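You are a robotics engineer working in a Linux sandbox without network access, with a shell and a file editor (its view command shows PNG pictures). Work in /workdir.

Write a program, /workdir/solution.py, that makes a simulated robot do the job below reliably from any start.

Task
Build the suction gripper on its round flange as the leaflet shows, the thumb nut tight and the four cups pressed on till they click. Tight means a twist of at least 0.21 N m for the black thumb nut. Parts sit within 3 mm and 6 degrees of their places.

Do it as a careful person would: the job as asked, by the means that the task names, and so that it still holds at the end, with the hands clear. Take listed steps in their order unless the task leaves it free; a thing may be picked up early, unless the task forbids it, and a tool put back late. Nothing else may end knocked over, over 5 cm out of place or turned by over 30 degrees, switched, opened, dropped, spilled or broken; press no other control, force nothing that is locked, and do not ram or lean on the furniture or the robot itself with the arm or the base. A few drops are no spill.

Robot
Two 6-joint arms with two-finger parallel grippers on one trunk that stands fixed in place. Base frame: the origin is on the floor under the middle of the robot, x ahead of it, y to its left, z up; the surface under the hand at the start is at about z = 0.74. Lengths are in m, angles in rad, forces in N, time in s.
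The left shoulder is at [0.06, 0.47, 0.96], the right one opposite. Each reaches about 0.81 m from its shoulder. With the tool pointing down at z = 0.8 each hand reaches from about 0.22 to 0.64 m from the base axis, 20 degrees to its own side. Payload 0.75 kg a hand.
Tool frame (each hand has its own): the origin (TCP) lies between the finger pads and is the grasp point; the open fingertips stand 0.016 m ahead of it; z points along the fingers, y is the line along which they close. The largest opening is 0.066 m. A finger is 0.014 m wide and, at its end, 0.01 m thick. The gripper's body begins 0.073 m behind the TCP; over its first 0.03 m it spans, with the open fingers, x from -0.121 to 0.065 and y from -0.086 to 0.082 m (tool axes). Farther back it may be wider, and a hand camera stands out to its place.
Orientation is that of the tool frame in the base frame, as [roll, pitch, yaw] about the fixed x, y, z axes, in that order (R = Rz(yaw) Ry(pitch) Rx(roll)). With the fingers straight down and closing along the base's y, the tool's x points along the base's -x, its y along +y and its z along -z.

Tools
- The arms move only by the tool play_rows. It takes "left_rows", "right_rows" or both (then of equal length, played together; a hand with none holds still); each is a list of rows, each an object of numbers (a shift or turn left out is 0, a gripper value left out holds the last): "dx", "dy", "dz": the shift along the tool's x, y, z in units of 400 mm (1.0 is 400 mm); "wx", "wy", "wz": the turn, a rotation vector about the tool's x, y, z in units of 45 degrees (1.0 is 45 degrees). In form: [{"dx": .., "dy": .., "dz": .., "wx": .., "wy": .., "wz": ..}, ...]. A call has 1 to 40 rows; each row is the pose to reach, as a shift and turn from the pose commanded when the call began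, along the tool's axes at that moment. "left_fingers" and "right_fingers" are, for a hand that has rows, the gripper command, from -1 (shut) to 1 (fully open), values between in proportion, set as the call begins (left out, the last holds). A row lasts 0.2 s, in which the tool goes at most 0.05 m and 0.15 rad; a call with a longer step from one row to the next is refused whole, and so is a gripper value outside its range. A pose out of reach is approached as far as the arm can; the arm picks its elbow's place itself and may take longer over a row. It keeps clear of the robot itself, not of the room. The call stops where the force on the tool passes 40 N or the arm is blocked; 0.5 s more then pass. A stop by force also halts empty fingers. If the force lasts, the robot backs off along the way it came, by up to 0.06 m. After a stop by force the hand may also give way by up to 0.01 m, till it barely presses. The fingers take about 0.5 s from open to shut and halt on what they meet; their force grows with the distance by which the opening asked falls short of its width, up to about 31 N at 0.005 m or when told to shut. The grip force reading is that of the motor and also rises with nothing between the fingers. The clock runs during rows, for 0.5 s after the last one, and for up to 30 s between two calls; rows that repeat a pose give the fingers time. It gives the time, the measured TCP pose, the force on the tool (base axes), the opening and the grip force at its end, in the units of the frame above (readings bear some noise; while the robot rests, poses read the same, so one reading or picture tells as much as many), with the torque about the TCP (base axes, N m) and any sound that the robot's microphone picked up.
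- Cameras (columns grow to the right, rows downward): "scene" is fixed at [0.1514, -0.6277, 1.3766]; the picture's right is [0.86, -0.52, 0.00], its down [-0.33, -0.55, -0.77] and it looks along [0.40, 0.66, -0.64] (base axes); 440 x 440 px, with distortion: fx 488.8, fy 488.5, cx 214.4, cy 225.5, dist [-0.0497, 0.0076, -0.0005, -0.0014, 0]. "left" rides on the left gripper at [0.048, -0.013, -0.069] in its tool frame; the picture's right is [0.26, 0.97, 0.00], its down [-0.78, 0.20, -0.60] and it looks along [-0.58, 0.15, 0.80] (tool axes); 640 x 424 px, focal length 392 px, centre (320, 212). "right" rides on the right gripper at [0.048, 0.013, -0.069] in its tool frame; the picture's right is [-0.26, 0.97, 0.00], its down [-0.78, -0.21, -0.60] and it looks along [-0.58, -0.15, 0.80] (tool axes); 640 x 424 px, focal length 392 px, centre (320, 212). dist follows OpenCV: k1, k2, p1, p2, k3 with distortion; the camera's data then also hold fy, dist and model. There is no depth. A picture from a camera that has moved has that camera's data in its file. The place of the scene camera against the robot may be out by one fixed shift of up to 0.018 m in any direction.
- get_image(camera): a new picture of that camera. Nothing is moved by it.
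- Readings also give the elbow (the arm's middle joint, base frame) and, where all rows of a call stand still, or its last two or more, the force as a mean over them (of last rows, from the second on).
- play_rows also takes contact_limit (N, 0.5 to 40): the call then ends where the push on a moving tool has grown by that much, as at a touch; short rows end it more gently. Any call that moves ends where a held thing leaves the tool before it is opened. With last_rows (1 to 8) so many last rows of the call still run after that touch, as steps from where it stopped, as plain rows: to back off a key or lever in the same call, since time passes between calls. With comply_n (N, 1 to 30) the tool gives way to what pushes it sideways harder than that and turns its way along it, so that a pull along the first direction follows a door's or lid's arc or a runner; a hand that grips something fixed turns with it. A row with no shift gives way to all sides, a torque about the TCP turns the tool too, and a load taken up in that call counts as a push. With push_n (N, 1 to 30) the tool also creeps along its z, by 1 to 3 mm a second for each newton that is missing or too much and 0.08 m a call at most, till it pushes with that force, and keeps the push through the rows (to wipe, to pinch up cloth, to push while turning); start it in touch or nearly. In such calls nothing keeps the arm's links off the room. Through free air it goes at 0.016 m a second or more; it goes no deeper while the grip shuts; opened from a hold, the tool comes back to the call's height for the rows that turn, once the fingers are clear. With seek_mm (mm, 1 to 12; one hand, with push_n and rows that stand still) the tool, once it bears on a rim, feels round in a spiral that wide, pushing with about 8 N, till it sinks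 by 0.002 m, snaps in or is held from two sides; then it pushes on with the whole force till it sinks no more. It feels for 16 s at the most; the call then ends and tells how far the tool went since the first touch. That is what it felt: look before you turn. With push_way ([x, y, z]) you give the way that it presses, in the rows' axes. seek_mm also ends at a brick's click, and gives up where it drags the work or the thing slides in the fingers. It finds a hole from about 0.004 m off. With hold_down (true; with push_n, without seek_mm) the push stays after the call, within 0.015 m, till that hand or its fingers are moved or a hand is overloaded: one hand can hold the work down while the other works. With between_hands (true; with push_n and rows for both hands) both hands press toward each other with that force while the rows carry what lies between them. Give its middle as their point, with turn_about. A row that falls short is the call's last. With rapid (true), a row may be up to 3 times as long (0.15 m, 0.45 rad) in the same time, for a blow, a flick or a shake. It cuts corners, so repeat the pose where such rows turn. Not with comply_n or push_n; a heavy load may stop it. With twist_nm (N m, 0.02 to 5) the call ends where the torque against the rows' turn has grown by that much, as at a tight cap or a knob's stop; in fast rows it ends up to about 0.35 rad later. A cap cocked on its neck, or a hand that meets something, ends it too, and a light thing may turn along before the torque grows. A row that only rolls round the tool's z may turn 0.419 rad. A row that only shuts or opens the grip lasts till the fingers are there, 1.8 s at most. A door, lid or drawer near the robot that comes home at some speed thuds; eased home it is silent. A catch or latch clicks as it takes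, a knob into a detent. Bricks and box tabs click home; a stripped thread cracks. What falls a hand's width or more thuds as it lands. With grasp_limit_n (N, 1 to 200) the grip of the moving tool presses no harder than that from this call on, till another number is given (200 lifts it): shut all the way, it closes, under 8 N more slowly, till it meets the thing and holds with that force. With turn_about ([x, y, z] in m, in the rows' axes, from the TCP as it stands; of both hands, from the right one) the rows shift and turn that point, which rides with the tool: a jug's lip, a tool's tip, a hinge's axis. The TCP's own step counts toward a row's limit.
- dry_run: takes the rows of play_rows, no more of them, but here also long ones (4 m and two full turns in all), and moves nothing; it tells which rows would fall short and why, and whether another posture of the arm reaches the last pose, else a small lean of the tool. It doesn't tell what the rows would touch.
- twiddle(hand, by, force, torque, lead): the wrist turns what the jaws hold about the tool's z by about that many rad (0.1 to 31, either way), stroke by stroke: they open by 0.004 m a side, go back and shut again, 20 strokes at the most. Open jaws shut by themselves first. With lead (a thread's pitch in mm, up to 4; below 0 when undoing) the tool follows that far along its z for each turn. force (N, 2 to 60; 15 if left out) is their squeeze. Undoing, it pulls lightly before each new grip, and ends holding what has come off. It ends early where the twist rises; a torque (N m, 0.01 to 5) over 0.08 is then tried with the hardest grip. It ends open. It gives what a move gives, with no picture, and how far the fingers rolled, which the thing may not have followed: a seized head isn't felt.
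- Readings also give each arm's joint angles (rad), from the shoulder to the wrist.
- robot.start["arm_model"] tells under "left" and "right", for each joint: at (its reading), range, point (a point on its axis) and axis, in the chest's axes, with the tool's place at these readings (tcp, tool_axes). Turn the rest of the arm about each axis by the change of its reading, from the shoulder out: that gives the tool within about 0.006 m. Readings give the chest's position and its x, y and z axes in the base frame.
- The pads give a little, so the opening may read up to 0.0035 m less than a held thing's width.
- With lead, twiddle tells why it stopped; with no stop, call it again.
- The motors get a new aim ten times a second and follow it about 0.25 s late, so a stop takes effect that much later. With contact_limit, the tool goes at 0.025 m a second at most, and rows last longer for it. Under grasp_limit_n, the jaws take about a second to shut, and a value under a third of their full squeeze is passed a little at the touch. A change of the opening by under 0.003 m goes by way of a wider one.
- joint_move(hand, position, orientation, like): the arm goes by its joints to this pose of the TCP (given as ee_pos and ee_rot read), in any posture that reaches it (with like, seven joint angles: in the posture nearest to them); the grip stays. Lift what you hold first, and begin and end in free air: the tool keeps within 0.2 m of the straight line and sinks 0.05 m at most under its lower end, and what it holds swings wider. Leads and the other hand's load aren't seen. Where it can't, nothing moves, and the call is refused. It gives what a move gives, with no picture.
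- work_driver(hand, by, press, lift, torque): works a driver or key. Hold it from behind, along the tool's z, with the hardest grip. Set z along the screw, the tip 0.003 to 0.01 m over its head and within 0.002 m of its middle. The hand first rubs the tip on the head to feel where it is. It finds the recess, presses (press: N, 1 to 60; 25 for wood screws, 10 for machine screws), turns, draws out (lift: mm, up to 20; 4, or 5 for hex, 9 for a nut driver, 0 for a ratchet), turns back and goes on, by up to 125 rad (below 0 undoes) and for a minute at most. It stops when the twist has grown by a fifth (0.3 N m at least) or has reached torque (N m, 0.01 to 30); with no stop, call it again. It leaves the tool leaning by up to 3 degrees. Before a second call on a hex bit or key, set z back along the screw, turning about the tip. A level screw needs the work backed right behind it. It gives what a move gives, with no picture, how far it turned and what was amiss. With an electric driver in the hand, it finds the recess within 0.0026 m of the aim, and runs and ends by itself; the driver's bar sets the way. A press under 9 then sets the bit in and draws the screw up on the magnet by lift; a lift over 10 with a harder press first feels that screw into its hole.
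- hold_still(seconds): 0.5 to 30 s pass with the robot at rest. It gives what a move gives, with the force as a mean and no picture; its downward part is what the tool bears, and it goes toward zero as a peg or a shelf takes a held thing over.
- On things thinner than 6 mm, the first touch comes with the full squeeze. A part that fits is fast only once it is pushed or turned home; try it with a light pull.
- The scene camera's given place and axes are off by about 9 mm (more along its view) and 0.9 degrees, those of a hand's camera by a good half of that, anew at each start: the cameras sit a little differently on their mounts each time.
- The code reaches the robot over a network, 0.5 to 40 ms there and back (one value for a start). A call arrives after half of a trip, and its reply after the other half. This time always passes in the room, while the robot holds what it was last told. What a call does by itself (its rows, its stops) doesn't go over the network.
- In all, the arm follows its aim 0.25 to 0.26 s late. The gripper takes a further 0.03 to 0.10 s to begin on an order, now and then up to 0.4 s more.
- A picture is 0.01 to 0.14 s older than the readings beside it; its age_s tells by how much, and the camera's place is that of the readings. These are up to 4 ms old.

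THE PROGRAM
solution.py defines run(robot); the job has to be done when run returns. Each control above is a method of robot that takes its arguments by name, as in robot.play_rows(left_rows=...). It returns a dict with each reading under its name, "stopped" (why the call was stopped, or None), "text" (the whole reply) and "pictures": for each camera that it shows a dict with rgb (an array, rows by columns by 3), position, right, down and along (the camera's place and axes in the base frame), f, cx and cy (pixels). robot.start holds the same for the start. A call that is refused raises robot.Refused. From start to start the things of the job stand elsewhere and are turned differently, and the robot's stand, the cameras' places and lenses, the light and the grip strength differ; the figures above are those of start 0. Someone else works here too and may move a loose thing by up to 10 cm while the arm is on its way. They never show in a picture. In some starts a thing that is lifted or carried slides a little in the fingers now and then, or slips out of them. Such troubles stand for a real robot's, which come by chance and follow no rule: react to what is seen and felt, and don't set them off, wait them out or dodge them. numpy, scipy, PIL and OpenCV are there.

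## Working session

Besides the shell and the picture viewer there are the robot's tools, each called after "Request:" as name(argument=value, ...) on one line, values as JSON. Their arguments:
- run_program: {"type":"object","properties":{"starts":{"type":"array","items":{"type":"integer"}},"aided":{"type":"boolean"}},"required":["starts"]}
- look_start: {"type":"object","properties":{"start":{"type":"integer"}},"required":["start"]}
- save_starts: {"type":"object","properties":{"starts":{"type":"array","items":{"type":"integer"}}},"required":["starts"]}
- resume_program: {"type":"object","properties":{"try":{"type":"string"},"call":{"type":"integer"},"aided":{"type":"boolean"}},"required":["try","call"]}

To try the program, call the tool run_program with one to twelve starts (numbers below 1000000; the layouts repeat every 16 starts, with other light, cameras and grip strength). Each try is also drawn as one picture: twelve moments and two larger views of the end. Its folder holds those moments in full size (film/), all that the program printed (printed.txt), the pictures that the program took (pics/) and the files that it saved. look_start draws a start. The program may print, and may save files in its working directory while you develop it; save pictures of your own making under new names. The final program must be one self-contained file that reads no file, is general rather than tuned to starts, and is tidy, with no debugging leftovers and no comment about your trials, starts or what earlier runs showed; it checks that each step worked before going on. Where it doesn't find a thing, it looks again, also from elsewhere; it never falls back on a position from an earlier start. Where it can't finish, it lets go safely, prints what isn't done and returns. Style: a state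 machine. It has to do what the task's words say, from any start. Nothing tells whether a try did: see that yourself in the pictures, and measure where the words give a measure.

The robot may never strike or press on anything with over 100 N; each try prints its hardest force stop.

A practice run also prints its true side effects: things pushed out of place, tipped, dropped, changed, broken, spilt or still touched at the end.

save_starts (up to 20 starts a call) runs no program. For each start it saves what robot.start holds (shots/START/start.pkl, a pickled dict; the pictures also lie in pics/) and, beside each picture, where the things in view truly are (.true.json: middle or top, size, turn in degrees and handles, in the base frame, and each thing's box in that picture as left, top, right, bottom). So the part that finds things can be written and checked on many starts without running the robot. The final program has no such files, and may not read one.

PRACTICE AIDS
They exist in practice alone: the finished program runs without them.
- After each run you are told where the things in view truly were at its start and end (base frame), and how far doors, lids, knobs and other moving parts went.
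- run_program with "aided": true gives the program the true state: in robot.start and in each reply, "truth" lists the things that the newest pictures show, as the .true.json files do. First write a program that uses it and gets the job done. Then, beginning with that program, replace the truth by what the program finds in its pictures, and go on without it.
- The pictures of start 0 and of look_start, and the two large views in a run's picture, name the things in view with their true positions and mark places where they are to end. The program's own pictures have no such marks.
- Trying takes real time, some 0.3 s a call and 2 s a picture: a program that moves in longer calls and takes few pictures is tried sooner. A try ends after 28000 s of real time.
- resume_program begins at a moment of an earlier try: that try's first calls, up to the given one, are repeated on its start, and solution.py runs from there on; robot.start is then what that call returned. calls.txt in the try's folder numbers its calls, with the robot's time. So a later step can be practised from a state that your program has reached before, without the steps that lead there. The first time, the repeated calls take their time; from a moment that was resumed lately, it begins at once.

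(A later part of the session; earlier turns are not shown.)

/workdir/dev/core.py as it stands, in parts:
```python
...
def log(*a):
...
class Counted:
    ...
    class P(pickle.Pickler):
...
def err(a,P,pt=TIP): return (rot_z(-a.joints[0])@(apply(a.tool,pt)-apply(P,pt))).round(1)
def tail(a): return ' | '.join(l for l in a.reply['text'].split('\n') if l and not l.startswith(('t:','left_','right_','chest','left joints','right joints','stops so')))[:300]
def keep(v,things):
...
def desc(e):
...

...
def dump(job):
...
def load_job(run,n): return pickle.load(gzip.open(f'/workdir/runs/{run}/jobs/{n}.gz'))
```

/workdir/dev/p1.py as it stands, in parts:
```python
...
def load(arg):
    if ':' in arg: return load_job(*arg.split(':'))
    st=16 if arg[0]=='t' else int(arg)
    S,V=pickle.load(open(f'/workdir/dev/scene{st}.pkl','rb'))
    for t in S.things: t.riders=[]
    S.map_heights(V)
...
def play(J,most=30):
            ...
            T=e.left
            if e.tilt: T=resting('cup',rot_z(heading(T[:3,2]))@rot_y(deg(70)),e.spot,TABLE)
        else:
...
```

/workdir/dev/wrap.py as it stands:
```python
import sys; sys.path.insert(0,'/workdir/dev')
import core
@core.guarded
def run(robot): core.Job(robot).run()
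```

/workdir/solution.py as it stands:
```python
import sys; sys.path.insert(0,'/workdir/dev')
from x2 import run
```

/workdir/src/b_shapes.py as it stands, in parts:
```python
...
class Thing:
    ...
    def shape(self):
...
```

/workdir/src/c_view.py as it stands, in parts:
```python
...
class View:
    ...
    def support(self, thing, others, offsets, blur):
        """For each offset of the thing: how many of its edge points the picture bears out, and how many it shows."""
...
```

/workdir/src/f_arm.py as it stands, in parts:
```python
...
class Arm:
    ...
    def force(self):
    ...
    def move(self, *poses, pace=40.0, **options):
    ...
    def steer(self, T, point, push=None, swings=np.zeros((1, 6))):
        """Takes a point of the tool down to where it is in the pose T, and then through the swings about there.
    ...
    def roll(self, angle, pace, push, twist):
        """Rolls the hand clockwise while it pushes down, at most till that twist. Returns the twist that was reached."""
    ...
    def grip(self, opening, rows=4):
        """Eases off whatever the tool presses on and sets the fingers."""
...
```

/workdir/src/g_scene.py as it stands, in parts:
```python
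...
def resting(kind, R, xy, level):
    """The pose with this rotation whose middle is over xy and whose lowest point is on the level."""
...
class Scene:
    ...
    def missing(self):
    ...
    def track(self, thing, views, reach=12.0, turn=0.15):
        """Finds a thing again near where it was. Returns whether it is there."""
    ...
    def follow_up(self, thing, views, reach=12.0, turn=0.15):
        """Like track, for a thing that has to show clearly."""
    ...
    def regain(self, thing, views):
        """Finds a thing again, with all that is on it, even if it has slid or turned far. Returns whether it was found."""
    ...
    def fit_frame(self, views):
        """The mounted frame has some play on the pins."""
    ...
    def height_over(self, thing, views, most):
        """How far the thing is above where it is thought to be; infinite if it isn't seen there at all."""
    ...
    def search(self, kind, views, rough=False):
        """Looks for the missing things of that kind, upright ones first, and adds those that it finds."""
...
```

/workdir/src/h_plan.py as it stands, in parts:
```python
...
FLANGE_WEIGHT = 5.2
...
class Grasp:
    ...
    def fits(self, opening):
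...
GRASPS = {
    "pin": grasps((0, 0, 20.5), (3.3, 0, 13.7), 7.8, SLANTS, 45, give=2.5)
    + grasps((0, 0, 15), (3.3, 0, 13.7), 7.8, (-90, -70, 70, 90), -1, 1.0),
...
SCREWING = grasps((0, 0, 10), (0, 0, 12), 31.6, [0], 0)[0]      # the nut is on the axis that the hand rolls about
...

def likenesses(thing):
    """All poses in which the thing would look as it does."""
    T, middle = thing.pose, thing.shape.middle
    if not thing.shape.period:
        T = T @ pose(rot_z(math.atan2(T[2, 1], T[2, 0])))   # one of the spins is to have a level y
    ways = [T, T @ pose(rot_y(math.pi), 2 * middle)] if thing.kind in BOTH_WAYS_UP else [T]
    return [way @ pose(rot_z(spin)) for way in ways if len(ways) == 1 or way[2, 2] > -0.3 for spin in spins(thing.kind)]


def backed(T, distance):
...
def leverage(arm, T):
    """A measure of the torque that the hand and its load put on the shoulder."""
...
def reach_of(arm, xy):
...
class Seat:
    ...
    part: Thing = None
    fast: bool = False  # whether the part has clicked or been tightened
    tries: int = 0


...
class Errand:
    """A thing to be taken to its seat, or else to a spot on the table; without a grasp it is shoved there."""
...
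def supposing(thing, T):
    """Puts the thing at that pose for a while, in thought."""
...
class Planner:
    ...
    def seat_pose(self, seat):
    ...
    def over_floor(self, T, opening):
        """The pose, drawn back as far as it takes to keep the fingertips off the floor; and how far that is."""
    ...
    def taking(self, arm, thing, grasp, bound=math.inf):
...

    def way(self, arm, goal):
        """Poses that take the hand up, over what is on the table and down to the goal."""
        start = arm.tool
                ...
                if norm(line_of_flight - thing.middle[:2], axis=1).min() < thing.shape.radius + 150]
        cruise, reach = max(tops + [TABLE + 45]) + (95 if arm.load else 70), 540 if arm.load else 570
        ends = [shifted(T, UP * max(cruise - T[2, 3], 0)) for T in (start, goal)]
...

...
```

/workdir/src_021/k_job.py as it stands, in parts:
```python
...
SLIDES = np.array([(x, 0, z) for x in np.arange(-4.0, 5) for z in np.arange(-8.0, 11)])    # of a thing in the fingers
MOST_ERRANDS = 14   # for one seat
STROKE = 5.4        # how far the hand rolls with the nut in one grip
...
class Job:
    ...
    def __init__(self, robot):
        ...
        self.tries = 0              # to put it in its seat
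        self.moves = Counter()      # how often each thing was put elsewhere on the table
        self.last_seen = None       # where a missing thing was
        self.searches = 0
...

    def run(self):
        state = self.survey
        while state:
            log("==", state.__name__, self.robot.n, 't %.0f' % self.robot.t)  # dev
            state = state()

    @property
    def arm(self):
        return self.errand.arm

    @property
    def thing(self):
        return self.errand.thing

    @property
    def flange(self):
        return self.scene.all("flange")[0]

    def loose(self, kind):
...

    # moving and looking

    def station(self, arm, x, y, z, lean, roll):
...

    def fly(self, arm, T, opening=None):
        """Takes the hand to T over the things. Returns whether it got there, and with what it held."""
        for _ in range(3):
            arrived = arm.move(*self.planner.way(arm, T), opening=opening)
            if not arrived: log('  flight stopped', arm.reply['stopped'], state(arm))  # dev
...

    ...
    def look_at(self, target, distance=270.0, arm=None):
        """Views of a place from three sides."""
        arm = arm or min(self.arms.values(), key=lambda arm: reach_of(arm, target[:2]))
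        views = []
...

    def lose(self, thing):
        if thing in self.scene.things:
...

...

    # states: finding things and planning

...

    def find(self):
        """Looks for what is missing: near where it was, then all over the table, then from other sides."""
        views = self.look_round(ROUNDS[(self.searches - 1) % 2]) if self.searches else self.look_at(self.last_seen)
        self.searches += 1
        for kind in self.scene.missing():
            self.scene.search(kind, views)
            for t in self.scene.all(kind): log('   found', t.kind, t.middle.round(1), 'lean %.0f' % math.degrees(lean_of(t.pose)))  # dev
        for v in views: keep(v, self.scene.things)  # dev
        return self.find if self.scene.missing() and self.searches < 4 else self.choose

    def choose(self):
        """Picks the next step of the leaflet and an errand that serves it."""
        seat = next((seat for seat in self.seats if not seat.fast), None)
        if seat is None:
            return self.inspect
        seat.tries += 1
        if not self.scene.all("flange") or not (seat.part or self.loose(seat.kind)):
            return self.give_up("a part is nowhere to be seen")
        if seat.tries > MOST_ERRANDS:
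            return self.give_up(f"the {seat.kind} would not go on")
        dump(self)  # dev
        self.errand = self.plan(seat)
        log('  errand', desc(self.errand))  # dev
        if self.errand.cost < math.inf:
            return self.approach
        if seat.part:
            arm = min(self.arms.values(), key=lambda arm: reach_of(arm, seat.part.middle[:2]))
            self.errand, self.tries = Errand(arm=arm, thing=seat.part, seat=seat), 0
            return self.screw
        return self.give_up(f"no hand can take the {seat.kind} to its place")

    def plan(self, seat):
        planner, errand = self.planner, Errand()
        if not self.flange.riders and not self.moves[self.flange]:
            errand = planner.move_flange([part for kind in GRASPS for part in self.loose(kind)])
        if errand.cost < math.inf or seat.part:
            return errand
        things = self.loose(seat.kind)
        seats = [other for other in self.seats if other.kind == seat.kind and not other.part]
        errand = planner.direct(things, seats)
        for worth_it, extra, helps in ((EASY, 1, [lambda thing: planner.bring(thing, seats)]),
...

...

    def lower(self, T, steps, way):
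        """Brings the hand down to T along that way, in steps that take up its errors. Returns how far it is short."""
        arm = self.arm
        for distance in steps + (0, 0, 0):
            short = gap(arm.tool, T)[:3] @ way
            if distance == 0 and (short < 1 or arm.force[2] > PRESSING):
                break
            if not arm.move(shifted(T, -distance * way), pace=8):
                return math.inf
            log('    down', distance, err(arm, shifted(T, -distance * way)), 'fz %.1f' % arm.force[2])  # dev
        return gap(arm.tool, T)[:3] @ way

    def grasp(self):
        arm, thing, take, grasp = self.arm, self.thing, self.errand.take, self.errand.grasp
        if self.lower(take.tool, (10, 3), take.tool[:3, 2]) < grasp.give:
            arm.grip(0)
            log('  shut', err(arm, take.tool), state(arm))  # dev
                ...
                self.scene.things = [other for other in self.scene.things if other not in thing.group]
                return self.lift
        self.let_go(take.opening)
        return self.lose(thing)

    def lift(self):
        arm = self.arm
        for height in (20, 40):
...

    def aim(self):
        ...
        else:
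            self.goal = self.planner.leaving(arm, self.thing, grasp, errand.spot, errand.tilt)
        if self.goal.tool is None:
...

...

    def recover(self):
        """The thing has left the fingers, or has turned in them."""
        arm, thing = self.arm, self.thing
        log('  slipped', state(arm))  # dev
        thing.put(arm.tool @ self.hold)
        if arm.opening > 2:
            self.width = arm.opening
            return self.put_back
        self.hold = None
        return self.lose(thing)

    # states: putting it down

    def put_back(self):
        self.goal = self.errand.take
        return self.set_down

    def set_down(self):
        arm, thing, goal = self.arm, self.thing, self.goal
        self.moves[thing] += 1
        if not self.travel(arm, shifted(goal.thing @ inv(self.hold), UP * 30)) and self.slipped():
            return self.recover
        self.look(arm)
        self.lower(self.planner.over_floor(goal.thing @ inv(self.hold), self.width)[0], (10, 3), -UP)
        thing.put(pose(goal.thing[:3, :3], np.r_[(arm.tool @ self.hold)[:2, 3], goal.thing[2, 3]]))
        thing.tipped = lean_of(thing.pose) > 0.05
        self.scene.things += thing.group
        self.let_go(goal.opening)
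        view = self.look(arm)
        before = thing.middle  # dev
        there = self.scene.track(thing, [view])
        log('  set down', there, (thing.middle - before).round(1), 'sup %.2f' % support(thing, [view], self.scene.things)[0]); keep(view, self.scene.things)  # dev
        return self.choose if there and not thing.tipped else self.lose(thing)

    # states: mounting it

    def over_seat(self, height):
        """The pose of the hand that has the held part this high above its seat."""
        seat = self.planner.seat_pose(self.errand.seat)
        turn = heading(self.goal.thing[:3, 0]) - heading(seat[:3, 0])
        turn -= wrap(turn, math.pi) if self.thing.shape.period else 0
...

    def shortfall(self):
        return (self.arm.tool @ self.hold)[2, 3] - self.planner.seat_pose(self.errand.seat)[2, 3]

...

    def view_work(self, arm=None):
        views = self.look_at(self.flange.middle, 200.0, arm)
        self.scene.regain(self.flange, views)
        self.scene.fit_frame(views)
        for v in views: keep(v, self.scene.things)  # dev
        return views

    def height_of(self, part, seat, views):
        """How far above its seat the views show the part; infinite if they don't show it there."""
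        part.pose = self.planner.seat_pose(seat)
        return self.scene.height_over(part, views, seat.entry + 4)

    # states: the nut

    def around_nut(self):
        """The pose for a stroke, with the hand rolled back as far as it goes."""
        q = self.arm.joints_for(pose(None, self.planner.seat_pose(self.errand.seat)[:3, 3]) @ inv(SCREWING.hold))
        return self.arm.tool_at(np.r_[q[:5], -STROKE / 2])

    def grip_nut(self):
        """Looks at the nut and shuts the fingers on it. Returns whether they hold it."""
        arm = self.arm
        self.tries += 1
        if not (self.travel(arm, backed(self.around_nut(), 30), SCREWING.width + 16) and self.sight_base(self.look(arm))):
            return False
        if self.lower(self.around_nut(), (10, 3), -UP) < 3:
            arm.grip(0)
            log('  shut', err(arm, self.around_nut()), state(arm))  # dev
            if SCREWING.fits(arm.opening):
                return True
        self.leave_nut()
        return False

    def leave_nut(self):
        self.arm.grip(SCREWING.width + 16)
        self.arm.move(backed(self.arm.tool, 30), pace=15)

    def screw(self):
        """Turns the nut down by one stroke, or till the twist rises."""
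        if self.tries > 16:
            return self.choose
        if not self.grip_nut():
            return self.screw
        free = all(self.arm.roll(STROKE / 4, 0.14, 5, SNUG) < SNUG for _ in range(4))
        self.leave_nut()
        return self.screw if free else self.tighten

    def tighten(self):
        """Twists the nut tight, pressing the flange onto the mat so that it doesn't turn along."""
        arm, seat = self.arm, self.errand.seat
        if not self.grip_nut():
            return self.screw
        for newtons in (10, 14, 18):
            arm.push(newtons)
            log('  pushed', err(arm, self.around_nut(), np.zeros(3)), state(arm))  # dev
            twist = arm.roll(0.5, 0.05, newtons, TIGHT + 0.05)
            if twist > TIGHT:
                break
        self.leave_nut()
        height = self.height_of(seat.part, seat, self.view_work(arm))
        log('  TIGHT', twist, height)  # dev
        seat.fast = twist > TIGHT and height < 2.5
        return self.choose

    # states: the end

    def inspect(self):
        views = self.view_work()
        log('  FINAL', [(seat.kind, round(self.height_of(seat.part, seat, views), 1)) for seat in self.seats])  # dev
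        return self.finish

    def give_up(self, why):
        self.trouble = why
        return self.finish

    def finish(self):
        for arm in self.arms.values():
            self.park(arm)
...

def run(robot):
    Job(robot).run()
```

```bash
cd /workdir && python - <<'E'
def sub(s,a,b):
    assert s.count(a)==1,(s.count(a),a)
    return s.replace(a,b)
def between(s,a,b,new):
    i=s.index(a); j=s.index(b,i); return s[:i]+new+s[j:]
p='src/h_plan.py'; s=open(p).read()
s=sub(s,'''    def way(self, arm, goal):
        """Poses that take the hand up, over what is on the table and down to the goal."""''','''    def way(self, arm, goal, clearance):
        """Poses that take the hand up, that far over what is on the table, and down to the goal."""''')
s=sub(s,"+ (95 if arm.load else 70), 540","+ clearance, 540")
s=sub(s,'''    fast: bool = False  # whether the part has clicked or been tightened
    tries: int = 0
''','''    fast: bool = False  # whether the part is done with: seated, clicked on or tightened
''')
open(p,'w').write(s)

p='src/k_job.py'; s=open(p).read()
s=between(s,'MOST_ERRANDS','STROKE','''SPARE_ERRANDS = 10      # for the parts of one kind, beyond the three that each may need
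MOST_STEPS = 1500
STEP = 2.5          # by which a part is lowered into its seat
''')
s=sub(s,'''        self.moves = Counter()      # how often each thing was put elsewhere on the table
''','''        self.errands = Counter()    # how many were begun for each kind of part
        self.moves = Counter()      # how often each thing was put elsewhere on the table
        self.twists = []            # that the nut was given once it was down
''')
s=between(s,'    def run(self):','    @property','''    def run(self):
        state = self.survey
        for _ in range(MOST_STEPS):
            log("==", state.__name__, self.robot.n, 't %.0f' % self.robot.t)  # dev
            try:
                state = state()
            except (self.robot.Refused, np.linalg.LinAlgError) as error:
                import traceback; log(traceback.format_exc())  # dev
                self.trouble = str(error)
                state = self.choose if self.hold is None else self.put_back
            if state is None:
                break
        undone = ", ".join(seat.kind for seat in self.seats if not seat.fast)
        print(f"Not done: {undone} ({self.trouble})." if undone else "The suction gripper is built.")
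        if self.twists and max(self.twists) < TIGHT:
            print(f"The thumb nut may not be tight: the twist read only {max(self.twists):.2f} N m.")

''')
s=sub(s,'''        for _ in range(3):
            arrived = arm.move(*self.planner.way(arm, T), opening=opening)''','''        for clearance in (70, 100, 130):
            arrived = arm.move(*self.planner.way(arm, T, clearance + (25 if arm.load else 0)), opening=opening)''')
s=between(s,'    def lose(self','    # states: finding','''    def view_work(self, arm=None):
        """Finds the flange again, with all that is on it. Returns close views of it, or none if it isn't found."""
        for _ in range(2):
            views = self.look_at(self.flange.middle, 200.0, arm)
            before = self.flange.pose  # dev
            if self.scene.regain(self.flange, views):
                self.scene.fit_frame(views)
                log('  work', gap(before, self.flange.pose)[[0, 1, 2, 5]], 'sup %.2f' % support(self.flange, views, self.scene.things)[0])  # dev
                for v in views: keep(v, self.scene.things)  # dev
                return views
            for v in views: keep(v, self.scene.things)  # dev
            log('  work not found')  # dev
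            if not any(self.scene.regain(self.flange, self.look_round(stations)) for stations in ROUNDS):
                break
        return []

    def sight_base(self, view):
        """Corrects the flange's pose by the view. Returns whether that showed it."""
        before = self.flange.pose  # dev
        there = self.scene.follow_up(self.flange, [view])
        log('  flange', there, gap(before, self.flange.pose)[[0, 1, 2, 5]], 'sup %.2f' % support(self.flange, [view], self.scene.things)[0])  # dev
        if there:
            self.scene.fit_frame([view])
        return there

    def lose(self, thing):
        """The state that looks for a thing which isn't where it was."""
        if thing.kind == "flange":
            return self.find_base
        if thing in self.scene.things:
            self.scene.things.remove(thing)
        self.last_seen, self.searches = thing.middle, 0
        return self.find

    def let_go(self, opening):
        """Opens the fingers and draws them back."""
        self.hold, self.arm.load = None, 0.0
        self.arm.grip(opening)
        for distance in (15, 45):
            self.arm.move(backed(self.arm.tool, distance), pace=15)

''')
s=between(s,'    def find(self):','    def plan(self','''    def find(self):
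        """Looks for what is missing: near where it was, then all over the table, then from other sides."""
        if self.searches:
            views = self.look_round(ROUNDS[(self.searches - 1) % 2])
        else:
            views = self.look_at(np.r_[self.last_seen[:2], TABLE])
        known = list(self.scene.things)
        for kind in self.scene.missing():
            self.scene.search(kind, views)
        for thing in self.scene.things[len(known):]:
            thing.faint = not self.searches and norm(thing.middle - self.last_seen) < 3
            log('   found', thing.kind, thing.middle.round(1), 'lean %.0f' % math.degrees(lean_of(thing.pose)), thing.faint)  # dev
        for v in views: keep(v, self.scene.things)  # dev
        self.searches += 1
        return self.find if self.scene.missing() and self.searches < 4 else self.choose

    def find_base(self):
        return self.choose if self.view_work() else self.give_up("the flange is not seen standing anywhere")

    def choose(self):
        """Picks the next step of the leaflet and an errand that serves it."""
        seat = next((seat for seat in self.seats if not seat.fast), None)
        if seat is None:
            return self.inspect
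        self.errands[seat.kind] += 1
        if not self.scene.all("flange") or not (seat.part or self.loose(seat.kind)):
            return self.give_up("a part is nowhere to be seen")
        if self.errands[seat.kind] > 3 * KINDS[seat.kind].count + SPARE_ERRANDS:
            return self.give_up(f"the {seat.kind} would not go on")
        dump(self)  # dev
        self.errand = self.plan(seat)
        log('  errand', desc(self.errand))  # dev
        if self.errand.cost < math.inf:
            return self.approach
        if seat.part:
            self.errand, self.tries = Errand(arm=self.nearest_arm(seat.part.middle), thing=seat.part, seat=seat), 0
            return self.screw
        return self.give_up(f"no hand can take the {seat.kind} to its place")

''')
s=sub(s,'''        planner, errand = self.planner, Errand()
        if not self.flange.riders and not self.moves[self.flange]:
''','''        planner, flange, errand = self.planner, self.flange, Errand()
        far = reach_of(self.nearest_arm(flange.middle), flange.middle[:2]) > 560
        if self.moves[flange] < (3 if far else 0 if flange.riders else 1):
''')
s=sub(s,'''    # moving and looking
''','''    def nearest_arm(self, point):
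        return min(self.arms.values(), key=lambda arm: reach_of(arm, point[:2]))

    # moving and looking
''')
s=sub(s,"arm = arm or min(self.arms.values(), key=lambda arm: reach_of(arm, target[:2]))","arm = arm or self.nearest_arm(target)")
s=between(s,'    def lower(self','    def grasp(self','''    def lower(self, T, steps, way):
        """Brings the hand down to T along that way, in steps that take up its errors, or till it meets something.

        Returns how far it is short.
        """
        arm = self.arm
        for distance in steps + (0, 0, 0):
            if not arm.move(shifted(T, -distance * way), pace=8):
                return math.inf
            log('    down', distance, err(arm, shifted(T, -distance * way)), 'fz %.1f' % arm.force[2])  # dev
            short = gap(arm.tool, T)[:3] @ way
            if short < 1 or short > distance + 1 and arm.force[2] + arm.load > PRESSING:
                break
        return short

''')
s=sub(s,'''                return self.lift
''','''                return self.drag if thing.kind == "flange" else self.lift
''')
s=sub(s,'''    def lift(self):
''','''    def drag(self):
        """Slides the flange nearer over the mat, if it is too far out for the arm to lift."""
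        arm, take = self.arm, self.errand.take
        shift = self.planner.drag(arm, self.thing, arm.tool)
        log('  drag', shift, leverage(arm, arm.tool))  # dev
        arm.load, take.thing = FLANGE_WEIGHT, shifted(take.thing, shift)
        if shift.any():
            arm.move(shifted(arm.tool, shift), pace=8)
        return self.lift

    def lift(self):
''')
s=sub(s,"errand.spot, errand.tilt)","errand.spot, errand.attitudes)")
s=between(s,'    def recover(self','    # states: mounting it','''    def recover(self):
        """The thing has left the fingers, or has turned in them."""
        arm, thing = self.arm, self.thing
        log('  slipped', state(arm))  # dev
        if arm.opening > 2:
            self.width = arm.opening
            return self.put_back
        T = arm.tool @ self.hold
        thing.put(pose(rot_z(heading(T[:3, 0])), np.r_[T[:2, 3], TABLE]))
        self.scene.things += thing.group
        self.let_go(WIDEST)
        return self.lose(thing)

    # states: putting it down

    def put_back(self):
        self.goal = self.errand.take
        return self.set_down

    def set_down(self):
        arm, thing, goal = self.arm, self.thing, self.goal
        self.moves[thing] += 1
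        if not self.travel(arm, shifted(goal.thing @ inv(self.hold), UP * 40)):
            if self.slipped():
                return self.recover
            if goal is not self.errand.take:
                return self.put_back
        self.look(arm)
        self.lower(self.planner.over_floor(goal.thing @ inv(self.hold), self.width)[0], (30, 21, 13, 7, 3), -UP)
        thing.put(pose(goal.thing[:3, :3], np.r_[(arm.tool @ self.hold)[:2, 3], goal.thing[2, 3]]))
        thing.tipped = lean_of(thing.pose) > 0.05
        self.scene.things += thing.group
        self.let_go(goal.opening)
        view = self.look(arm)
        before = thing.middle  # dev
        there = self.scene.track(thing, [view])
        log('  set down', there, (thing.middle - before).round(1), 'sup %.2f' % support(thing, [view], self.scene.things)[0]); keep(view, self.scene.things)  # dev
        return self.choose if there and abs(thing.pose[2, 2]) > 0.99 else self.lose(thing)

''')
s=between(s,'    def shortfall(self','    # states: the nut','''    def off_seat(self):
        """How the held part is shifted from its seat."""
        return (self.arm.tool @ self.hold - self.planner.seat_pose(self.errand.seat))[:3, 3]

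    def align(self):
        """Brings the part over its seat, measuring both in the same pictures."""
        arm, seat = self.arm, self.errand.seat
        self.tries += 1
        if self.tries > 6:
            return self.put_back
        for height in (35, 14):
            if not self.travel(arm, self.over_seat(seat.entry + height)):
                return self.recover if self.slipped() else self.align
            if not self.sight_base(self.look(arm)):
                found = self.view_work(arm)
                return self.recover if self.slipped() else self.aim if found else self.put_back
        return self.hover

    def hover(self):
        """Lowers the part till it is just over the rim."""
        arm, entry = self.arm, self.errand.seat.entry
        arm.move(self.over_seat(entry + 9), pace=8)
        for height in (6, 4, 2.5, 2, 2, 2):
            arm.steer(self.over_seat(entry + height), self.hold[:3, 3])
            log('    down', height, err(arm, self.over_seat(entry + height), self.hold[:3, 3]), 'fz %.1f' % arm.force[2])  # dev
            if self.off_seat()[2] < entry + 3.5 and norm(self.off_seat()[:2]) < 0.5:
                break
        return self.insert

    def wiggle(self, stalls, inside):
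        """Swings for a part that has got stuck so many times: ever wider rings over a rim, small ones once it is in."""
        turns = np.arange(12) * 2 * math.pi / 10 + stalls
        radius = (1.0 if inside else 0.5 + 0.7 * stalls) * np.minimum(np.arange(12)[::-1], 1)
        yaw = 0.02 * stalls * np.sin(1.5 * turns) * np.sign(radius) * bool(self.thing.shape.period)
        return np.c_[radius * np.cos(turns), radius * np.sin(turns), np.zeros((12, 3)), yaw]

    def insert(self):
        """Lowers the part step by step under a light push, and wiggles it wherever it gets stuck."""
        arm, seat = self.arm, self.errand.seat
        clicks, stalls, inside = arm.clicks, 0, False
        for _ in range(40):
            height = self.off_seat()[2]
            if not inside and height < seat.entry - 3.5:
                inside = True
                self.flange.put(shifted(self.flange.pose, self.off_seat() * (1, 1, 0)))
            push = 4.0 * stalls if inside and seat.kind == "cup" else 0.0
            swings = self.wiggle(stalls, inside) if stalls else np.zeros((1, 6))
            arm.steer(self.over_seat(height - STEP), self.hold[:3, 3], push, swings)
            log('  step', stalls, err(arm, self.over_seat(0), self.hold[:3, 3]), state(arm), tail(arm))  # dev
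            height, sunk = self.off_seat()[2], height - self.off_seat()[2]
            stalls = stalls + 1 if sunk < 0.4 * STEP and arm.force[2] > TOUCHING else 0
            if self.slipped():
                return self.recover
            if arm.clicks > clicks and seat.kind == "cup":
                return self.release
            if stalls > 4 or height < (-5 if seat.kind == "cup" else seat.enough if stalls else 2):
                break
        return self.draw_out if seat.kind == "cup" else self.judge

    def judge(self):
        """Looks whether the part has gone far enough into its seat to be let go."""
        seat = self.errand.seat
        seen = self.sight_base(self.look(self.arm))
        off = self.off_seat()
        log('  off', off.round(1))  # dev
        if off[2] > seat.enough or norm(off[:2]) > 3.5 or not seen and self.tries < 3:
            return self.draw_out
        if seat.kind == "nut" and off[2] < 3:
            return self.turn_over
        return self.release

    def draw_out(self):
        arm = self.arm
        for height in (0.5, 1):
            arm.move(shifted(arm.tool, UP * height * max(self.errand.seat.entry + 12 - self.off_seat()[2], 0)), pace=6)
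        return self.align

    def turn_over(self):
        """A nut that slides down the stud without catching is upside down; it goes back to the table to be righted."""
        self.draw_out()
        take, flip = self.errand.take, flipped(self.thing.kind)
        self.hold, self.gripped, take.thing = self.hold @ flip, self.gripped @ flip, take.thing @ flip
        return self.put_back

    def release(self):
        """Lets the part go and checks that it is in its seat."""
        arm, thing, seat = self.arm, self.thing, self.errand.seat
        self.let_go(self.goal.opening)
        thing.pose, thing.tipped, thing.faint = self.planner.seat_pose(seat), False, False
        self.scene.things.append(thing)
        self.flange.riders.append(thing)
        seat.part, seat.fast = thing, seat.kind != "nut"
        return self.check([seat], arm) or self.choose

    def check(self, seats, arm=None):
        """Looks at the parts in these seats, twice if need be. Returns the state that deals with one that is amiss."""
        for _ in range(2):
            views = self.view_work(arm)
            heights = {seat: self.height_of(seat, views) for seat in seats}
            log('  CHECK', [(seat.kind, round(h, 1)) for seat, h in heights.items()])  # dev
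            seats = [seat for seat in seats if heights[seat] > seat.rests]
            if not seats:
                return None
        seat, part = seats[0], seats[0].part
        seat.part, seat.fast = None, False
        self.flange.riders.remove(part)
        return self.choose if heights[seat] < math.inf else self.lose(part)

    def height_of(self, seat, views):
        """How far above its seat the views show the part; infinite if they don't show it there."""
        seat.part.pose = self.planner.seat_pose(seat)
        return self.scene.height_over(seat.part, views, seat.entry + 4)

''')
s=between(s,'    def grip_nut(self','    def leave_nut','''    def grip_nut(self):
        """Looks at the nut and shuts the fingers on it. Returns whether they hold it."""
        arm = self.arm
        self.tries += 1
        if not self.travel(arm, backed(self.around_nut(), 30), SCREWING.width + 16):
            return False
        if not self.sight_base(self.look(arm)):
            self.view_work(arm)
            return False
        if self.lower(self.around_nut(), (10, 3), -UP) < 3:
            arm.grip(0)
            log('  shut', err(arm, self.around_nut()), state(arm))  # dev
            if SCREWING.fits(arm.opening):
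                return True
        self.leave_nut()
        return False

''')
s=between(s,'    def screw(self','def run(robot)','''    def screw(self):
        """Turns the nut down by one stroke, or till the twist rises."""
        if self.tries > 14:
            return self.check([self.errand.seat], self.arm) or self.choose
        if not self.grip_nut():
            return self.screw
        free = all(self.arm.roll(STROKE / 4, 0.14, 2, SNUG) < SNUG for _ in range(4))
        self.leave_nut()
        return self.screw if free else self.tighten

    def tighten(self):
        """Twists the nut tight, pressing the flange onto the mat so that it doesn't turn along."""
        arm, seat = self.arm, self.errand.seat
        if not self.grip_nut():
            return self.screw
        for push in (6, 10, 14):
            twist = arm.roll(0.5, 0.05, push, TIGHT + 0.05)
            if twist > TIGHT:
                break
        self.leave_nut()
        height = self.height_of(seat, self.view_work(arm))
        log('  TIGHT', twist, height)  # dev
        if height < 2.5:
            self.twists.append(twist)
            seat.fast = twist > TIGHT or len(self.twists) > 2
        return self.choose

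    # states: the end

    def inspect(self):
        return self.check([seat for seat in self.seats if seat.kind in ("frame", "nut", "cup")]) or self.finish

    def give_up(self, why):
        self.trouble = why
        return self.finish

    def finish(self):
        for arm in self.arms.values():
            self.park(arm)


''')
open(p,'w').write(s)

p='src/h_plan.py'; s=open(p).read()
s=sub(s,'''def likenesses(thing):
    """All poses in which the thing would look as it does."""
    T, middle = thing.pose, thing.shape.middle
''','''def flipped(kind):
    return pose(rot_y(math.pi), 2 * SHAPES[kind].middle)


def likenesses(thing):
    """All poses in which the thing would look as it does."""
    T = thing.pose
''')
s=sub(s,"T @ pose(rot_y(math.pi), 2 * middle)]","T @ flipped(thing.kind)]")
open(p,'w').write(s)
p='dev/p1.py'; s=open(p).read()
s=sub(s,"            if e.tilt: T=resting('cup'","            if t.kind=='cup' and lean_of(T)>.5: T=resting('cup'")
s=sub(s,"    if ':' in arg: return load_job(*arg.split(':'))","""    if ':' in arg:
        J=load_job(*arg.split(':'))
        for a in J.arms.values(): a.load=0
        return J""")
open(p,'w').write(s)
E
cd dev; export OMP_NUM_THREADS=1 OPENBLAS_NUM_THREADS=1; ls ../runs/021_start41/jobs; (timeout 560 python p1.py 021_start41:$(ls ../runs/021_start41/jobs | sort -n | tail -1 | cut -d. -f1) t0 t5 t6 t12 > /tmp/o1 2>&1 & timeout 560 python p1.py t13 t15 t11 t9 t14 t8 > /tmp/o2 2>&1; wait); cat /tmp/o1 /tmp/o2
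```

```text
0.gz
1.gz
2.gz
3.gz
4.gz
== 021_start41:4
   pin l pin    (335,62) cost 28.0 take 4.3 lean 27 open 16 slant 59 -> (array([305., 210.]), 90) 11s
   pin l pin    (305,210) cost 28.2 take 0.1 lean 0 open 16 slant 90 -> (array([305., 210.]), 90) 9s
   pin l pin    (305,210) cost 34.2 take 0.1 lean 0 open 16 slant 90 -> (array([305., 210.]), 90) 8s
   pin l pin    (305,210) cost 40.2 take 0.1 lean 0 open 16 slant 90 -> (array([305., 210.]), 90) 8s
   pin l pin    (305,210) cost 46.2 take 0.1 lean 0 open 16 slant 90 -> (array([305., 210.]), 90) 9s
   pin l pin    (305,210) cost 52.2 take 0.1 lean 0 open 16 slant 90 -> (array([305., 210.]), 90) 9s
   pin l pin    (305,210) cost 58.2 take 0.1 lean 0 open 16 slant 90 -> (array([305., 210.]), 90) 9s
   pin l pin    (305,210) cost 64.2 take 0.1 lean 0 open 16 slant 90 -> (array([305., 210.]), 90) 7s
   pin l pin    (305,210) cost 70.2 take 0.1 lean 0 open 16 slant 90 -> (array([305., 210.]), 90) 10s
   pin l pin    (305,210) cost 76.2 take 0.1 lean 0 open 16 slant 90 -> (array([305., 210.]), 90) 10s
   pin l pin    (305,210) cost 82.2 take 0.1 lean 0 open 16 slant 90 -> (array([305., 210.]), 90) 5s
   pin l pin    (305,210) cost 88.2 take 0.1 lean 0 open 16 slant 90 -> (array([305., 210.]), 90) 5s
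   pin l pin    (305,210) cost 94.2 take 0.1 lean 0 open 16 slant 90 -> (array([305., 210.]), 90) 5s
   pin l pin    (305,210) cost 100.2 take 0.1 lean 0 open 16 slant 90 -> (array([305., 210.]), 90) 6s
   pin l pin    (305,210) cost 106.2 take 0.1 lean 0 open 16 slant 90 -> (array([305., 210.]), 90) 9s
   pin l pin    (305,210) cost 112.2 take 0.1 lean 0 open 16 slant 90 -> (array([305., 210.]), 90) 9s
   pin l pin    (305,210) cost 118.2 take 0.1 lean 0 open 16 slant 90 -> (array([305., 210.]), 90) 9s
   pin l pin    (305,210) cost 124.2 take 0.1 lean 0 open 16 slant 90 -> (array([305., 210.]), 90) 9s
   pin l pin    (305,210) cost 130.2 take 0.1 lean 0 open 16 slant 90 -> (array([305., 210.]), 90) 9s
   pin l pin    (305,210) cost 136.2 take 0.1 lean 0 open 16 slant 90 -> (array([305., 210.]), 90) 9s
   pin l pin    (305,210) cost 142.2 take 0.1 lean 0 open 16 slant 90 -> (array([305., 210.]), 90) 8s
   pin l pin    (305,210) cost 148.2 take 0.1 lean 0 open 16 slant 90 -> (array([305., 210.]), 90) 9s
   pin l pin    (305,210) cost 154.2 take 0.1 lean 0 open 16 slant 90 -> (array([305., 210.]), 90) 7s
   pin l pin    (305,210) cost 160.2 take 0.1 lean 0 open 16 slant 90 -> (array([305., 210.]), 90) 8s
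   pin l pin    (305,210) cost 166.2 take 0.1 lean 0 open 16 slant 90 -> (array([305., 210.]), 90) 9s
   pin l pin    (305,210) cost 172.2 take 0.1 lean 0 open 16 slant 90 -> (array([305., 210.]), 90) 9s
   pin l pin    (305,210) cost 178.2 take 0.1 lean 0 open 16 slant 90 -> (array([305., 210.]), 90) 8s
   pin l pin    (305,210) cost 184.2 take 0.1 lean 0 open 16 slant 90 -> (array([305., 210.]), 90) 7s
   pin l pin    (305,210) cost 190.2 take 0.1 lean 0 open 16 slant 90 -> (array([305., 210.]), 90) 8s
   pin l pin    (305,210) cost 196.2 take 0.1 lean 0 open 16 slant 90 -> (array([305., 210.]), 90) 7s
== t0
   pin l flange (464,42) cost 13.1 take 2.1 lean 22 open 16 slant 22 -> (array([345., 320.]), 0) 10s
   pin r pin    (417,-292) cost 3.1 take 0.2 lean 7 open 16 slant 7 -> (array([325.,  20.]), 0) 5s
   gasket l gasket (277,-48) cost 9.9 take 3.2 lean 29 open 16 slant 29 -> (array([455., 120.]), 0) 4s
   washer r washer (314,-261) cost 2.6 take 0.2 lean 0 open 16 slant 0 -> (array([305.,  10.]), 0) 4s
   cup l cup    (292,-131) cost 5.0 take 3.2 lean 29 open 16 slant 29 -> seat 3s
   cup r cup    (314,-192) cost 1.9 take 0.0 lean 0 open 16 slant 0 -> (array([305.,   0.]), 0) 4s
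   cup r cup    (632,-185) cost 6.4 take 2.4 lean 29 open 16 slant 29 -> (array([305.,   0.]), 0) 1s
== t5
   pin r flange (518,-60) cost 10.3 take 2.1 lean 22 open 16 slant 22 -> (array([305.,  10.]), 0) 9s
== t6
   pin l flange (541,206) cost 3.2 take 0.5 lean 7 open 16 slant 7 -> (array([285.,  10.]), 0) 5s
   frame l frame  (554,9) cost 9.0 take 5.4 lean 29 open 15 slant 29 -> (array([475., 220.]), 0) 2s
== t12
   pin l pin    (461,-59) cost 5.7 take 3.9 lean 29 open 16 slant 29 -> seat 7s
   pin r pin    (325,-157) cost 3.4 take 0.2 lean 7 open 16 slant 7 -> (array([295.,  40.]), 0) 13s
   cup l cup    (582,23) cost 8.7 take 5.8 lean 37 open 16 slant 37 -> seat 3s
== t13
   pin l flange (455,-10) cost 14.4 take 2.8 lean 29 open 16 slant 29 -> (array([355., 270.]), 0) 10s
   pin r pin    (579,-95) cost 7.2 take 3.0 lean 22 open 16 slant 22 -> (array([305., -40.]), 0) 4s
   washer r washer (490,-90) cost 3.5 take 1.3 lean 7 open 16 slant 7 -> (array([305.,   0.]), 0) 6s
   nut r nut    (309,-287) cost 2.4 take 0.2 lean 7 open 16 slant 7 -> (array([305.,   0.]), 0) 6s
   cup r cup    (457,-306) cost 2.2 take 0.0 lean 0 open 16 slant 0 -> (array([305.,   0.]), 0) 10s
   cup r cup    (572,-332) cost 2.6 take 0.2 lean 0 open 16 slant 0 -> (array([305.,   0.]), 0) 6s
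   cup r cup    (596,-244) cost 3.3 take 0.7 lean 14 open 16 slant 14 -> (array([305.,   0.]), 0) 4s
   cup r cup    (559,-27) cost 8.6 take 4.9 lean 29 open 16 slant 29 -> (array([305.,   0.]), 0) 2s
== t15
   pin l flange (552,65) cost 16.7 take 2.2 lean 29 open 15 slant 29 -> (array([405., 350.]), 0) 9s
   frame l frame  (563,327) cost 8.3 take 0.1 lean 0 open 15 slant 0 -> (array([525., 280.]), 0) 2s
   washer r washer (347,-187) cost 2.1 take 0.1 lean 0 open 16 slant 0 -> (array([305.,   0.]), 0) 4s
   cup r cup    (369,-249) cost 2.0 take 0.0 lean 0 open 16 slant 0 -> (array([305.,   0.]), 0) 6s
   cup r cup    (482,-297) cost 2.2 take 0.0 lean 0 open 16 slant 0 -> (array([305.,   0.]), 0) 3s
   cup r cup    (566,-96) cost 5.3 take 2.3 lean 22 open 16 slant 22 -> (array([305.,   0.]), 0) 1s
== t11
   pin l flange (239,49) cost 5.6 take 0.1 lean 0 open 15 slant 0 -> (array([285.,  10.]), 0) 5s
   gasket none 19s
   cup r cup    (381,1) cost 5.4 take 4.3 lean 22 open 16 slant 22 -> seat 5s
== t9
   pin l flange (389,-47) cost 11.3 take 2.1 lean 22 open 16 slant 22 -> (array([425., 180.]), 0) 11s
   pin r pin    (526,-408) cost 4.2 take 0.2 lean 7 open 16 slant 7 -> (array([305.,  40.]), 0) 10s
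   frame l frame  (533,30) cost 7.2 take 1.2 lean 14 open 15 slant 14 -> (array([495., 340.]), 0) 1s
   washer r washer (279,-183) cost 4.6 take 0.4 lean 7 open 16 slant 7 -> (array([365.,   0.]), 0) 11s
   cup r cup    (317,-316) cost 2.3 take 0.1 lean 7 open 16 slant 7 -> (array([305.,   0.]), 0) 10s
   cup r cup    (586,-245) cost 3.1 take 0.9 lean 7 open 16 slant 7 -> (array([305.,   0.]), 0) 4s
   cup r cup    (575,-155) cost 4.2 take 1.7 lean 14 open 16 slant 14 -> (array([305.,   0.]), 0) 2s
== t14
   nut l nut    (293,-143) cost 6.4 take 4.6 lean 29 open 16 slant 29 -> seat 1s
   cup r cup    (498,-261) cost 2.2 take 0.0 lean 0 open 16 slant 0 -> (array([305.,   0.]), 0) 3s
== t8
   pin l flange (423,58) cost 2.3 take 0.5 lean 7 open 16 slant 7 -> (array([295.,  10.]), 0) 8s
   cup l cup    (558,28) cost 6.6 take 4.7 lean 29 open 16 slant 29 -> seat 0s
```

```bash
cd /workdir/dev; export OMP_NUM_THREADS=1 OPENBLAS_NUM_THREADS=1; cat > p2.py <<'E'
from p1 import *
J=load('021_start41:4'); S,P=J.scene,J.planner
for t in S.things: print(t.kind,t.middle.round(),round(math.degrees(lean_of(t.pose))),end='; ')
pin=J.loose('pin')[0]; seat=[s for s in J.seats if s.kind=='pin' and not s.part][0]
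print()
for g in GRASPS['pin']:
    sl=math.degrees(math.atan2(g.hold[0,2],-g.hold[2,2]))
    if 30<abs(sl)<62:
        out=[]
        for turn in (0,45,90,135):
            with supposing(pin,resting('pin',rot_z(deg(turn))@rot_y(deg(90)),np.array([305,210.]),TABLE)):
                out.append([round(P.taking(a,pin,g).cost,1) for a in P.arms])
        print(round(sl),out,'mount',[round(P.mounting(a,pin,g,seat).cost,1) for a in P.arms])
E
python p2.py
```

```text
board [ 437. -278.  749.] 0; frame [537.  27. 758.] 0; gasket [401.  53. 742.] 0; cup [ 578. -158.  754.] 0; cup [ 588. -248.  754.] 0; cup [301. -13. 754.] 0; cup [ 319. -319.  754.] 0; rest [329.  97. 747.] 0; nut [ 289. -104.  747.] 0; washer [ 282. -185.  742.] 0; flange [446. 167. 777.] 0; pin [335.  62. 744.] 92; pin [420. 160. 783.] 0; 
-60 [[inf, inf], [np.float64(2.5), inf], [np.float64(2.6), inf], [inf, inf]] mount [inf, inf]
-53 [[inf, inf], [inf, inf], [inf, inf], [inf, inf]] mount [np.float64(5.8), inf]
-45 [[inf, inf], [inf, inf], [inf, inf], [inf, inf]] mount [np.float64(4.3), inf]
-38 [[inf, inf], [inf, inf], [inf, inf], [inf, inf]] mount [np.float64(2.9), inf]
38 [[inf, inf], [inf, inf], [inf, inf], [inf, inf]] mount [np.float64(2.9), inf]
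45 [[inf, inf], [inf, inf], [inf, inf], [inf, inf]] mount [np.float64(4.2), inf]
53 [[inf, inf], [np.float64(3.8), inf], [np.float64(4.0), inf], [inf, inf]] mount [np.float64(7.0), inf]
60 [[np.float64(5.4), inf], [np.float64(2.6), inf], [np.float64(2.8), inf], [inf, inf]] mount [inf, inf]
```

```bash
cd /workdir/dev; export OMP_NUM_THREADS=1 OPENBLAS_NUM_THREADS=1; sed -i 's/7.8, SLANTS, 45, give=2.5)/7.8, SLANTS, 53, give=3.2)/' ../src/h_plan.py; python p2.py | tail -6; timeout 100 python p1.py 021_start41:4 | head -8; cp wrap.py ../solution.py
```

```text
-45 [[inf, inf], [inf, inf], [inf, inf], [inf, inf]] mount [np.float64(4.3), inf]
-38 [[inf, inf], [inf, inf], [inf, inf], [inf, inf]] mount [np.float64(2.9), inf]
38 [[inf, inf], [inf, inf], [inf, inf], [inf, inf]] mount [np.float64(2.9), inf]
45 [[inf, inf], [np.float64(5.5), inf], [np.float64(6.2), inf], [inf, inf]] mount [np.float64(4.2), inf]
53 [[inf, inf], [np.float64(3.8), inf], [np.float64(4.0), inf], [inf, inf]] mount [np.float64(7.0), inf]
60 [[np.float64(5.4), inf], [np.float64(2.6), inf], [np.float64(2.8), inf], [inf, inf]] mount [inf, inf]
== 021_start41:4
   pin l pin    (335,62) cost 17.8 take 4.3 lean 27 open 16 slant 59 -> (array([305., 210.]), 90) 9s
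   pin l pin    (305,210) cost 9.7 take 5.5 lean 45 open 16 slant 45 -> seat 11s
   frame l frame  (536,26) cost 14.2 take 1.4 lean 15 open 15 slant 14 -> (array([425.,  20.]), 0) 1s
   washer r washer (281,-185) cost 4.5 take 0.4 lean 7 open 16 slant 7 -> (array([295.,  40.]), 0) 10s
   cup r cup    (319,-318) cost 2.3 take 0.1 lean 7 open 16 slant 7 -> (array([305.,   0.]), 0) 6s
   cup r cup    (588,-248) cost 3.3 take 0.7 lean 15 open 16 slant 14 -> (array([305.,   0.]), 0) 3s
   cup r cup    (577,-158) cost 4.5 take 1.9 lean 15 open 16 slant 14 -> (array([305.,   0.]), 0) 2s
```

Request:
run_program(starts=[48,53,56,58])

```text
start 48: the program ran to its end; ended at 681 s after 337 calls; force stops 0; side effects: none; picture: runs/023_start48/film.png
truly, at the start (base frame, m): gripper flange middle [0.464, 0.042, 0.777], turned -102.0 degrees; dowel pin middle [0.417, -0.292, 0.755], turned -21.0 degrees; dowel pin middle [0.367, 0.148, 0.755], turned -88.0 degrees; red gasket middle [0.277, -0.048, 0.742], turned 83.0 degrees; blue cup frame middle [0.497, 0.248, 0.758], turned 140.0 degrees; thick washer middle [0.314, -0.261, 0.742], turned 4.0 degrees; black thumb nut middle [0.361, 0.089, 0.747], turned 141.0 degrees; orange suction cup middle [0.292, -0.131, 0.754], turned 72.0 degrees; orange suction cup middle [0.632, -0.185, 0.754], turned 180.0 degrees; orange suction cup middle [0.314, -0.192, 0.754], turned -63.0 degrees; orange suction cup middle [0.364, -0.026, 0.754], turned -50.0 degrees; wooden parts board middle [0.435, -0.175, 0.749], turned -90.0 degrees; wooden rest block middle [0.325, 0.2, 0.747], turned -90.0 degrees
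truly, at the end (base frame, m): gripper flange middle [0.452, 0.123, 0.777], turned -76.0 degrees; red gasket middle [0.481, 0.149, 0.763], turned 104.0 degrees; blue cup frame middle [0.497, 0.248, 0.758], turned 140.0 degrees; thick washer middle [0.314, -0.261, 0.742], turned 4.0 degrees; black thumb nut middle [0.361, 0.089, 0.747], turned 141.0 degrees; orange suction cup middle [0.292, -0.131, 0.754], turned 72.0 degrees; orange suction cup middle [0.632, -0.185, 0.754], turned 180.0 degrees; orange suction cup middle [0.314, -0.192, 0.754], turned -63.0 degrees; orange suction cup middle [0.364, -0.026, 0.754], turned -50.0 degrees; new element middle [0.395, -0.59, 0.767], turned -90.0 degrees; wooden rest block middle [0.325, 0.2, 0.747], turned -90.0 degrees; wooden parts board middle [0.435, -0.175, 0.749], turned -90.0 degrees; clogged element middle [0.435, -0.74, 0.799], turned -90.0 degrees
Not done: gasket, frame, washer, nut, cup, cup, cup, cup (a part is nowhere to be seen).

start 53: the program ran to its end; ended at 1287 s after 762 calls; force stops 0; side effects: none; picture: runs/023_start53/film.png
truly, at the start (base frame, m): gripper flange middle [0.518, -0.06, 0.777], turned -108.0 degrees; dowel pin middle [0.256, -0.041, 0.755], turned -92.0 degrees; dowel pin middle [0.369, -0.063, 0.755], turned -111.0 degrees; red gasket middle [0.323, 0.197, 0.742], turned -13.0 degrees; blue cup frame middle [0.539, 0.142, 0.758], turned 38.0 degrees; thick washer middle [0.392, -0.414, 0.742], turned 61.0 degrees; black thumb nut middle [0.407, 0.0, 0.747], turned -123.0 degrees; orange suction cup middle [0.503, -0.307, 0.762], turned -82.0 degrees; orange suction cup middle [0.268, -0.187, 0.754], turned -127.0 degrees; orange suction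 cup middle [0.343, -0.21, 0.754], turned -124.0 degrees; orange suction cup middle [0.318, -0.109, 0.754], turned 148.0 degrees; wooden rest block middle [0.325, 0.1, 0.747], turned -90.0 degrees; wooden parts board middle [0.459, -0.245, 0.749], turned -90.0 degrees; red mushroom head middle [0.345, 0.46, 0.754], turned -90.0 degrees
truly, at the end (base frame, m): gripper flange middle [0.31, 0.008, 0.777], turned -111.0 degrees; dowel pin middle [0.319, 0.033, 0.783], turned 142.0 degrees; dowel pin middle [0.3, -0.017, 0.783], turned -58.0 degrees; red gasket middle [0.31, 0.007, 0.784], turned -111.0 degrees; blue cup frame middle [0.309, 0.008, 0.804], turned -110.0 degrees; black thumb nut middle [0.31, 0.008, 0.809], turned -111.0 degrees; orange suction cup middle [0.36, 0.048, 0.826], turned -106.0 degrees; orange suction cup middle [0.297, 0.071, 0.826], turned 147.0 degrees; orange suction cup middle [0.322, -0.056, 0.826], turned 112.0 degrees; orange suction cup middle [0.258, -0.032, 0.826], turned -16.0 degrees; red mushroom head middle [0.345, 0.46, 0.754], turned -90.0 degrees; orange lamp lens middle [0.31, 0.53, 0.751], turned -90.0 degrees; grey fuse cap middle [0.38, 0.53, 0.754], turned -90.0 degrees; white fuse middle [0.47, 0.473, 0.765], turned -90.0 degrees; white fuse middle [0.47, 0.513, 0.765], turned -90.0 degrees; wooden parts board middle [0.459, -0.245, 0.749], turned -90.0 degrees
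The suction gripper is built.

start 56: the program ran to its end; ended at 2133 s after 1101 calls; force stops 0; side effects: none; picture: runs/023_start56/film.png
truly, at the start (base frame, m): gripper flange middle [0.423, 0.058, 0.777], turned -171.0 degrees; dowel pin middle [0.341, -0.214, 0.755], turned -119.0 degrees; dowel pin middle [0.32, 0.161, 0.755], turned 102.0 degrees; red gasket middle [0.617, 0.185, 0.742], turned 159.0 degrees; blue cup frame middle [0.497, 0.315, 0.758], turned -103.0 degrees; thick washer middle [0.509, -0.282, 0.742], turned -63.0 degrees; black thumb nut middle [0.322, 0.118, 0.747], turned -120.0 degrees; orange suction cup middle [0.318, 0.281, 0.754], turned -162.0 degrees; orange suction cup middle [0.618, -0.244, 0.754], turned 180.0 degrees; orange suction cup middle [0.558, 0.029, 0.754], turned -70.0 degrees; orange suction cup middle [0.544, 0.106, 0.754], turned -20.0 degrees; wooden parts board middle [0.485, -0.125, 0.749], turned -90.0 degrees; wooden rest block middle [0.375, 0.25, 0.747], turned -90.0 degrees; red mushroom head middle [0.395, 0.61, 0.754], turned -90.0 degrees; white fuse middle [0.52, 0.623, 0.765], turned -90.0 degrees
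truly, at the end (base frame, m): gripper flange middle [0.448, 0.134, 0.777], turned -82.0 degrees; dowel pin middle [0.444, 0.161, 0.783], turned -4.0 degrees; dowel pin middle [0.451, 0.107, 0.783], turned 63.0 degrees; red gasket middle [0.448, 0.135, 0.784], turned -83.0 degrees; blue cup frame middle [0.448, 0.134, 0.804], turned 97.0 degrees; black thumb nut middle [0.448, 0.134, 0.809], turned 22.0 degrees; orange suction cup middle [0.318, 0.281, 0.754], turned -162.0 degrees; orange suction cup middle [0.618, -0.244, 0.754], turned 180.0 degrees; orange suction cup middle [0.558, 0.029, 0.754], turned -70.0 degrees; orange suction cup middle [0.544, 0.106, 0.754], turned -20.0 degrees; wooden rest block middle [0.375, 0.25, 0.747], turned -90.0 degrees; wooden parts board middle [0.485, -0.125, 0.749], turned -90.0 degrees; new element middle [0.445, -0.54, 0.767], turned -90.0 degrees; gripper leaflet middle [0.792, 0.129, 0.873], turned -89.0 degrees; clogged element middle [0.485, -0.69, 0.799], turned -90.0 degrees
ERR TimeoutError('dev guard')

start 58: the program ran to its end; ended at 2265 s after 1101 calls; force stops 0; side effects: sg nut is still touched; picture: runs/023_start58/film.png
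truly, at the start (base frame, m): gripper flange middle [0.372, 0.171, 0.777], turned -179.0 degrees; dowel pin middle [0.428, -0.194, 0.763], turned -172.0 degrees; red gasket middle [0.381, 0.386, 0.742], turned -58.0 degrees; blue cup frame middle [0.543, 0.352, 0.758], turned 141.0 degrees; thick washer middle [0.379, 0.084, 0.742], turned 113.0 degrees; black thumb nut middle [0.292, -0.178, 0.747], turned -37.0 degrees; orange suction cup middle [0.384, 0.283, 0.754], turned 175.0 degrees; orange suction cup middle [0.28, -0.032, 0.754], turned 71.0 degrees; orange suction cup middle [0.297, 0.082, 0.754], turned 14.0 degrees; orange suction cup middle [0.545, 0.125, 0.754], turned -74.0 degrees; wooden rest block middle [0.325, 0.3, 0.747], turned -90.0 degrees; wooden parts board middle [0.421, -0.099, 0.749], turned -91.0 degrees; gripper leaflet middle [0.771, 0.13, 0.873], turned -83.0 degrees; white fuse middle [0.47, 0.673, 0.765], turned -90.0 degrees; clear relay middle [0.545, 0.685, 0.766], turned -90.0 degrees; red mushroom head middle [0.345, 0.66, 0.754], turned -90.0 degrees
truly, at the end (base frame, m): gripper flange middle [0.361, 0.196, 0.777], turned -96.0 degrees; dowel pin middle [0.359, 0.169, 0.783], turned 5.0 degrees; dowel pin middle [0.364, 0.222, 0.783], turned 149.0 degrees; red gasket middle [0.362, 0.195, 0.784], turned 84.0 degrees; blue cup frame middle [0.362, 0.195, 0.804], turned -96.0 degrees; black thumb nut middle [0.361, 0.196, 0.809], turned 129.0 degrees; orange suction cup middle [0.384, 0.283, 0.754], turned 175.0 degrees; orange suction cup middle [0.28, -0.032, 0.754], turned 71.0 degrees; orange suction cup middle [0.297, 0.082, 0.754], turned 14.0 degrees; orange suction cup middle [0.545, 0.125, 0.754], turned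 -74.0 degrees; wooden rest block middle [0.325, 0.3, 0.747], turned -90.0 degrees; new element middle [0.395, -0.49, 0.767], turned -90.0 degrees; wooden parts board middle [0.421, -0.099, 0.749], turned -91.0 degrees; clogged element middle [0.435, -0.64, 0.799], turned -90.0 degrees; gripper leaflet middle [0.771, 0.13, 0.873], turned -83.0 degrees
ERR TimeoutError('dev guard')
```

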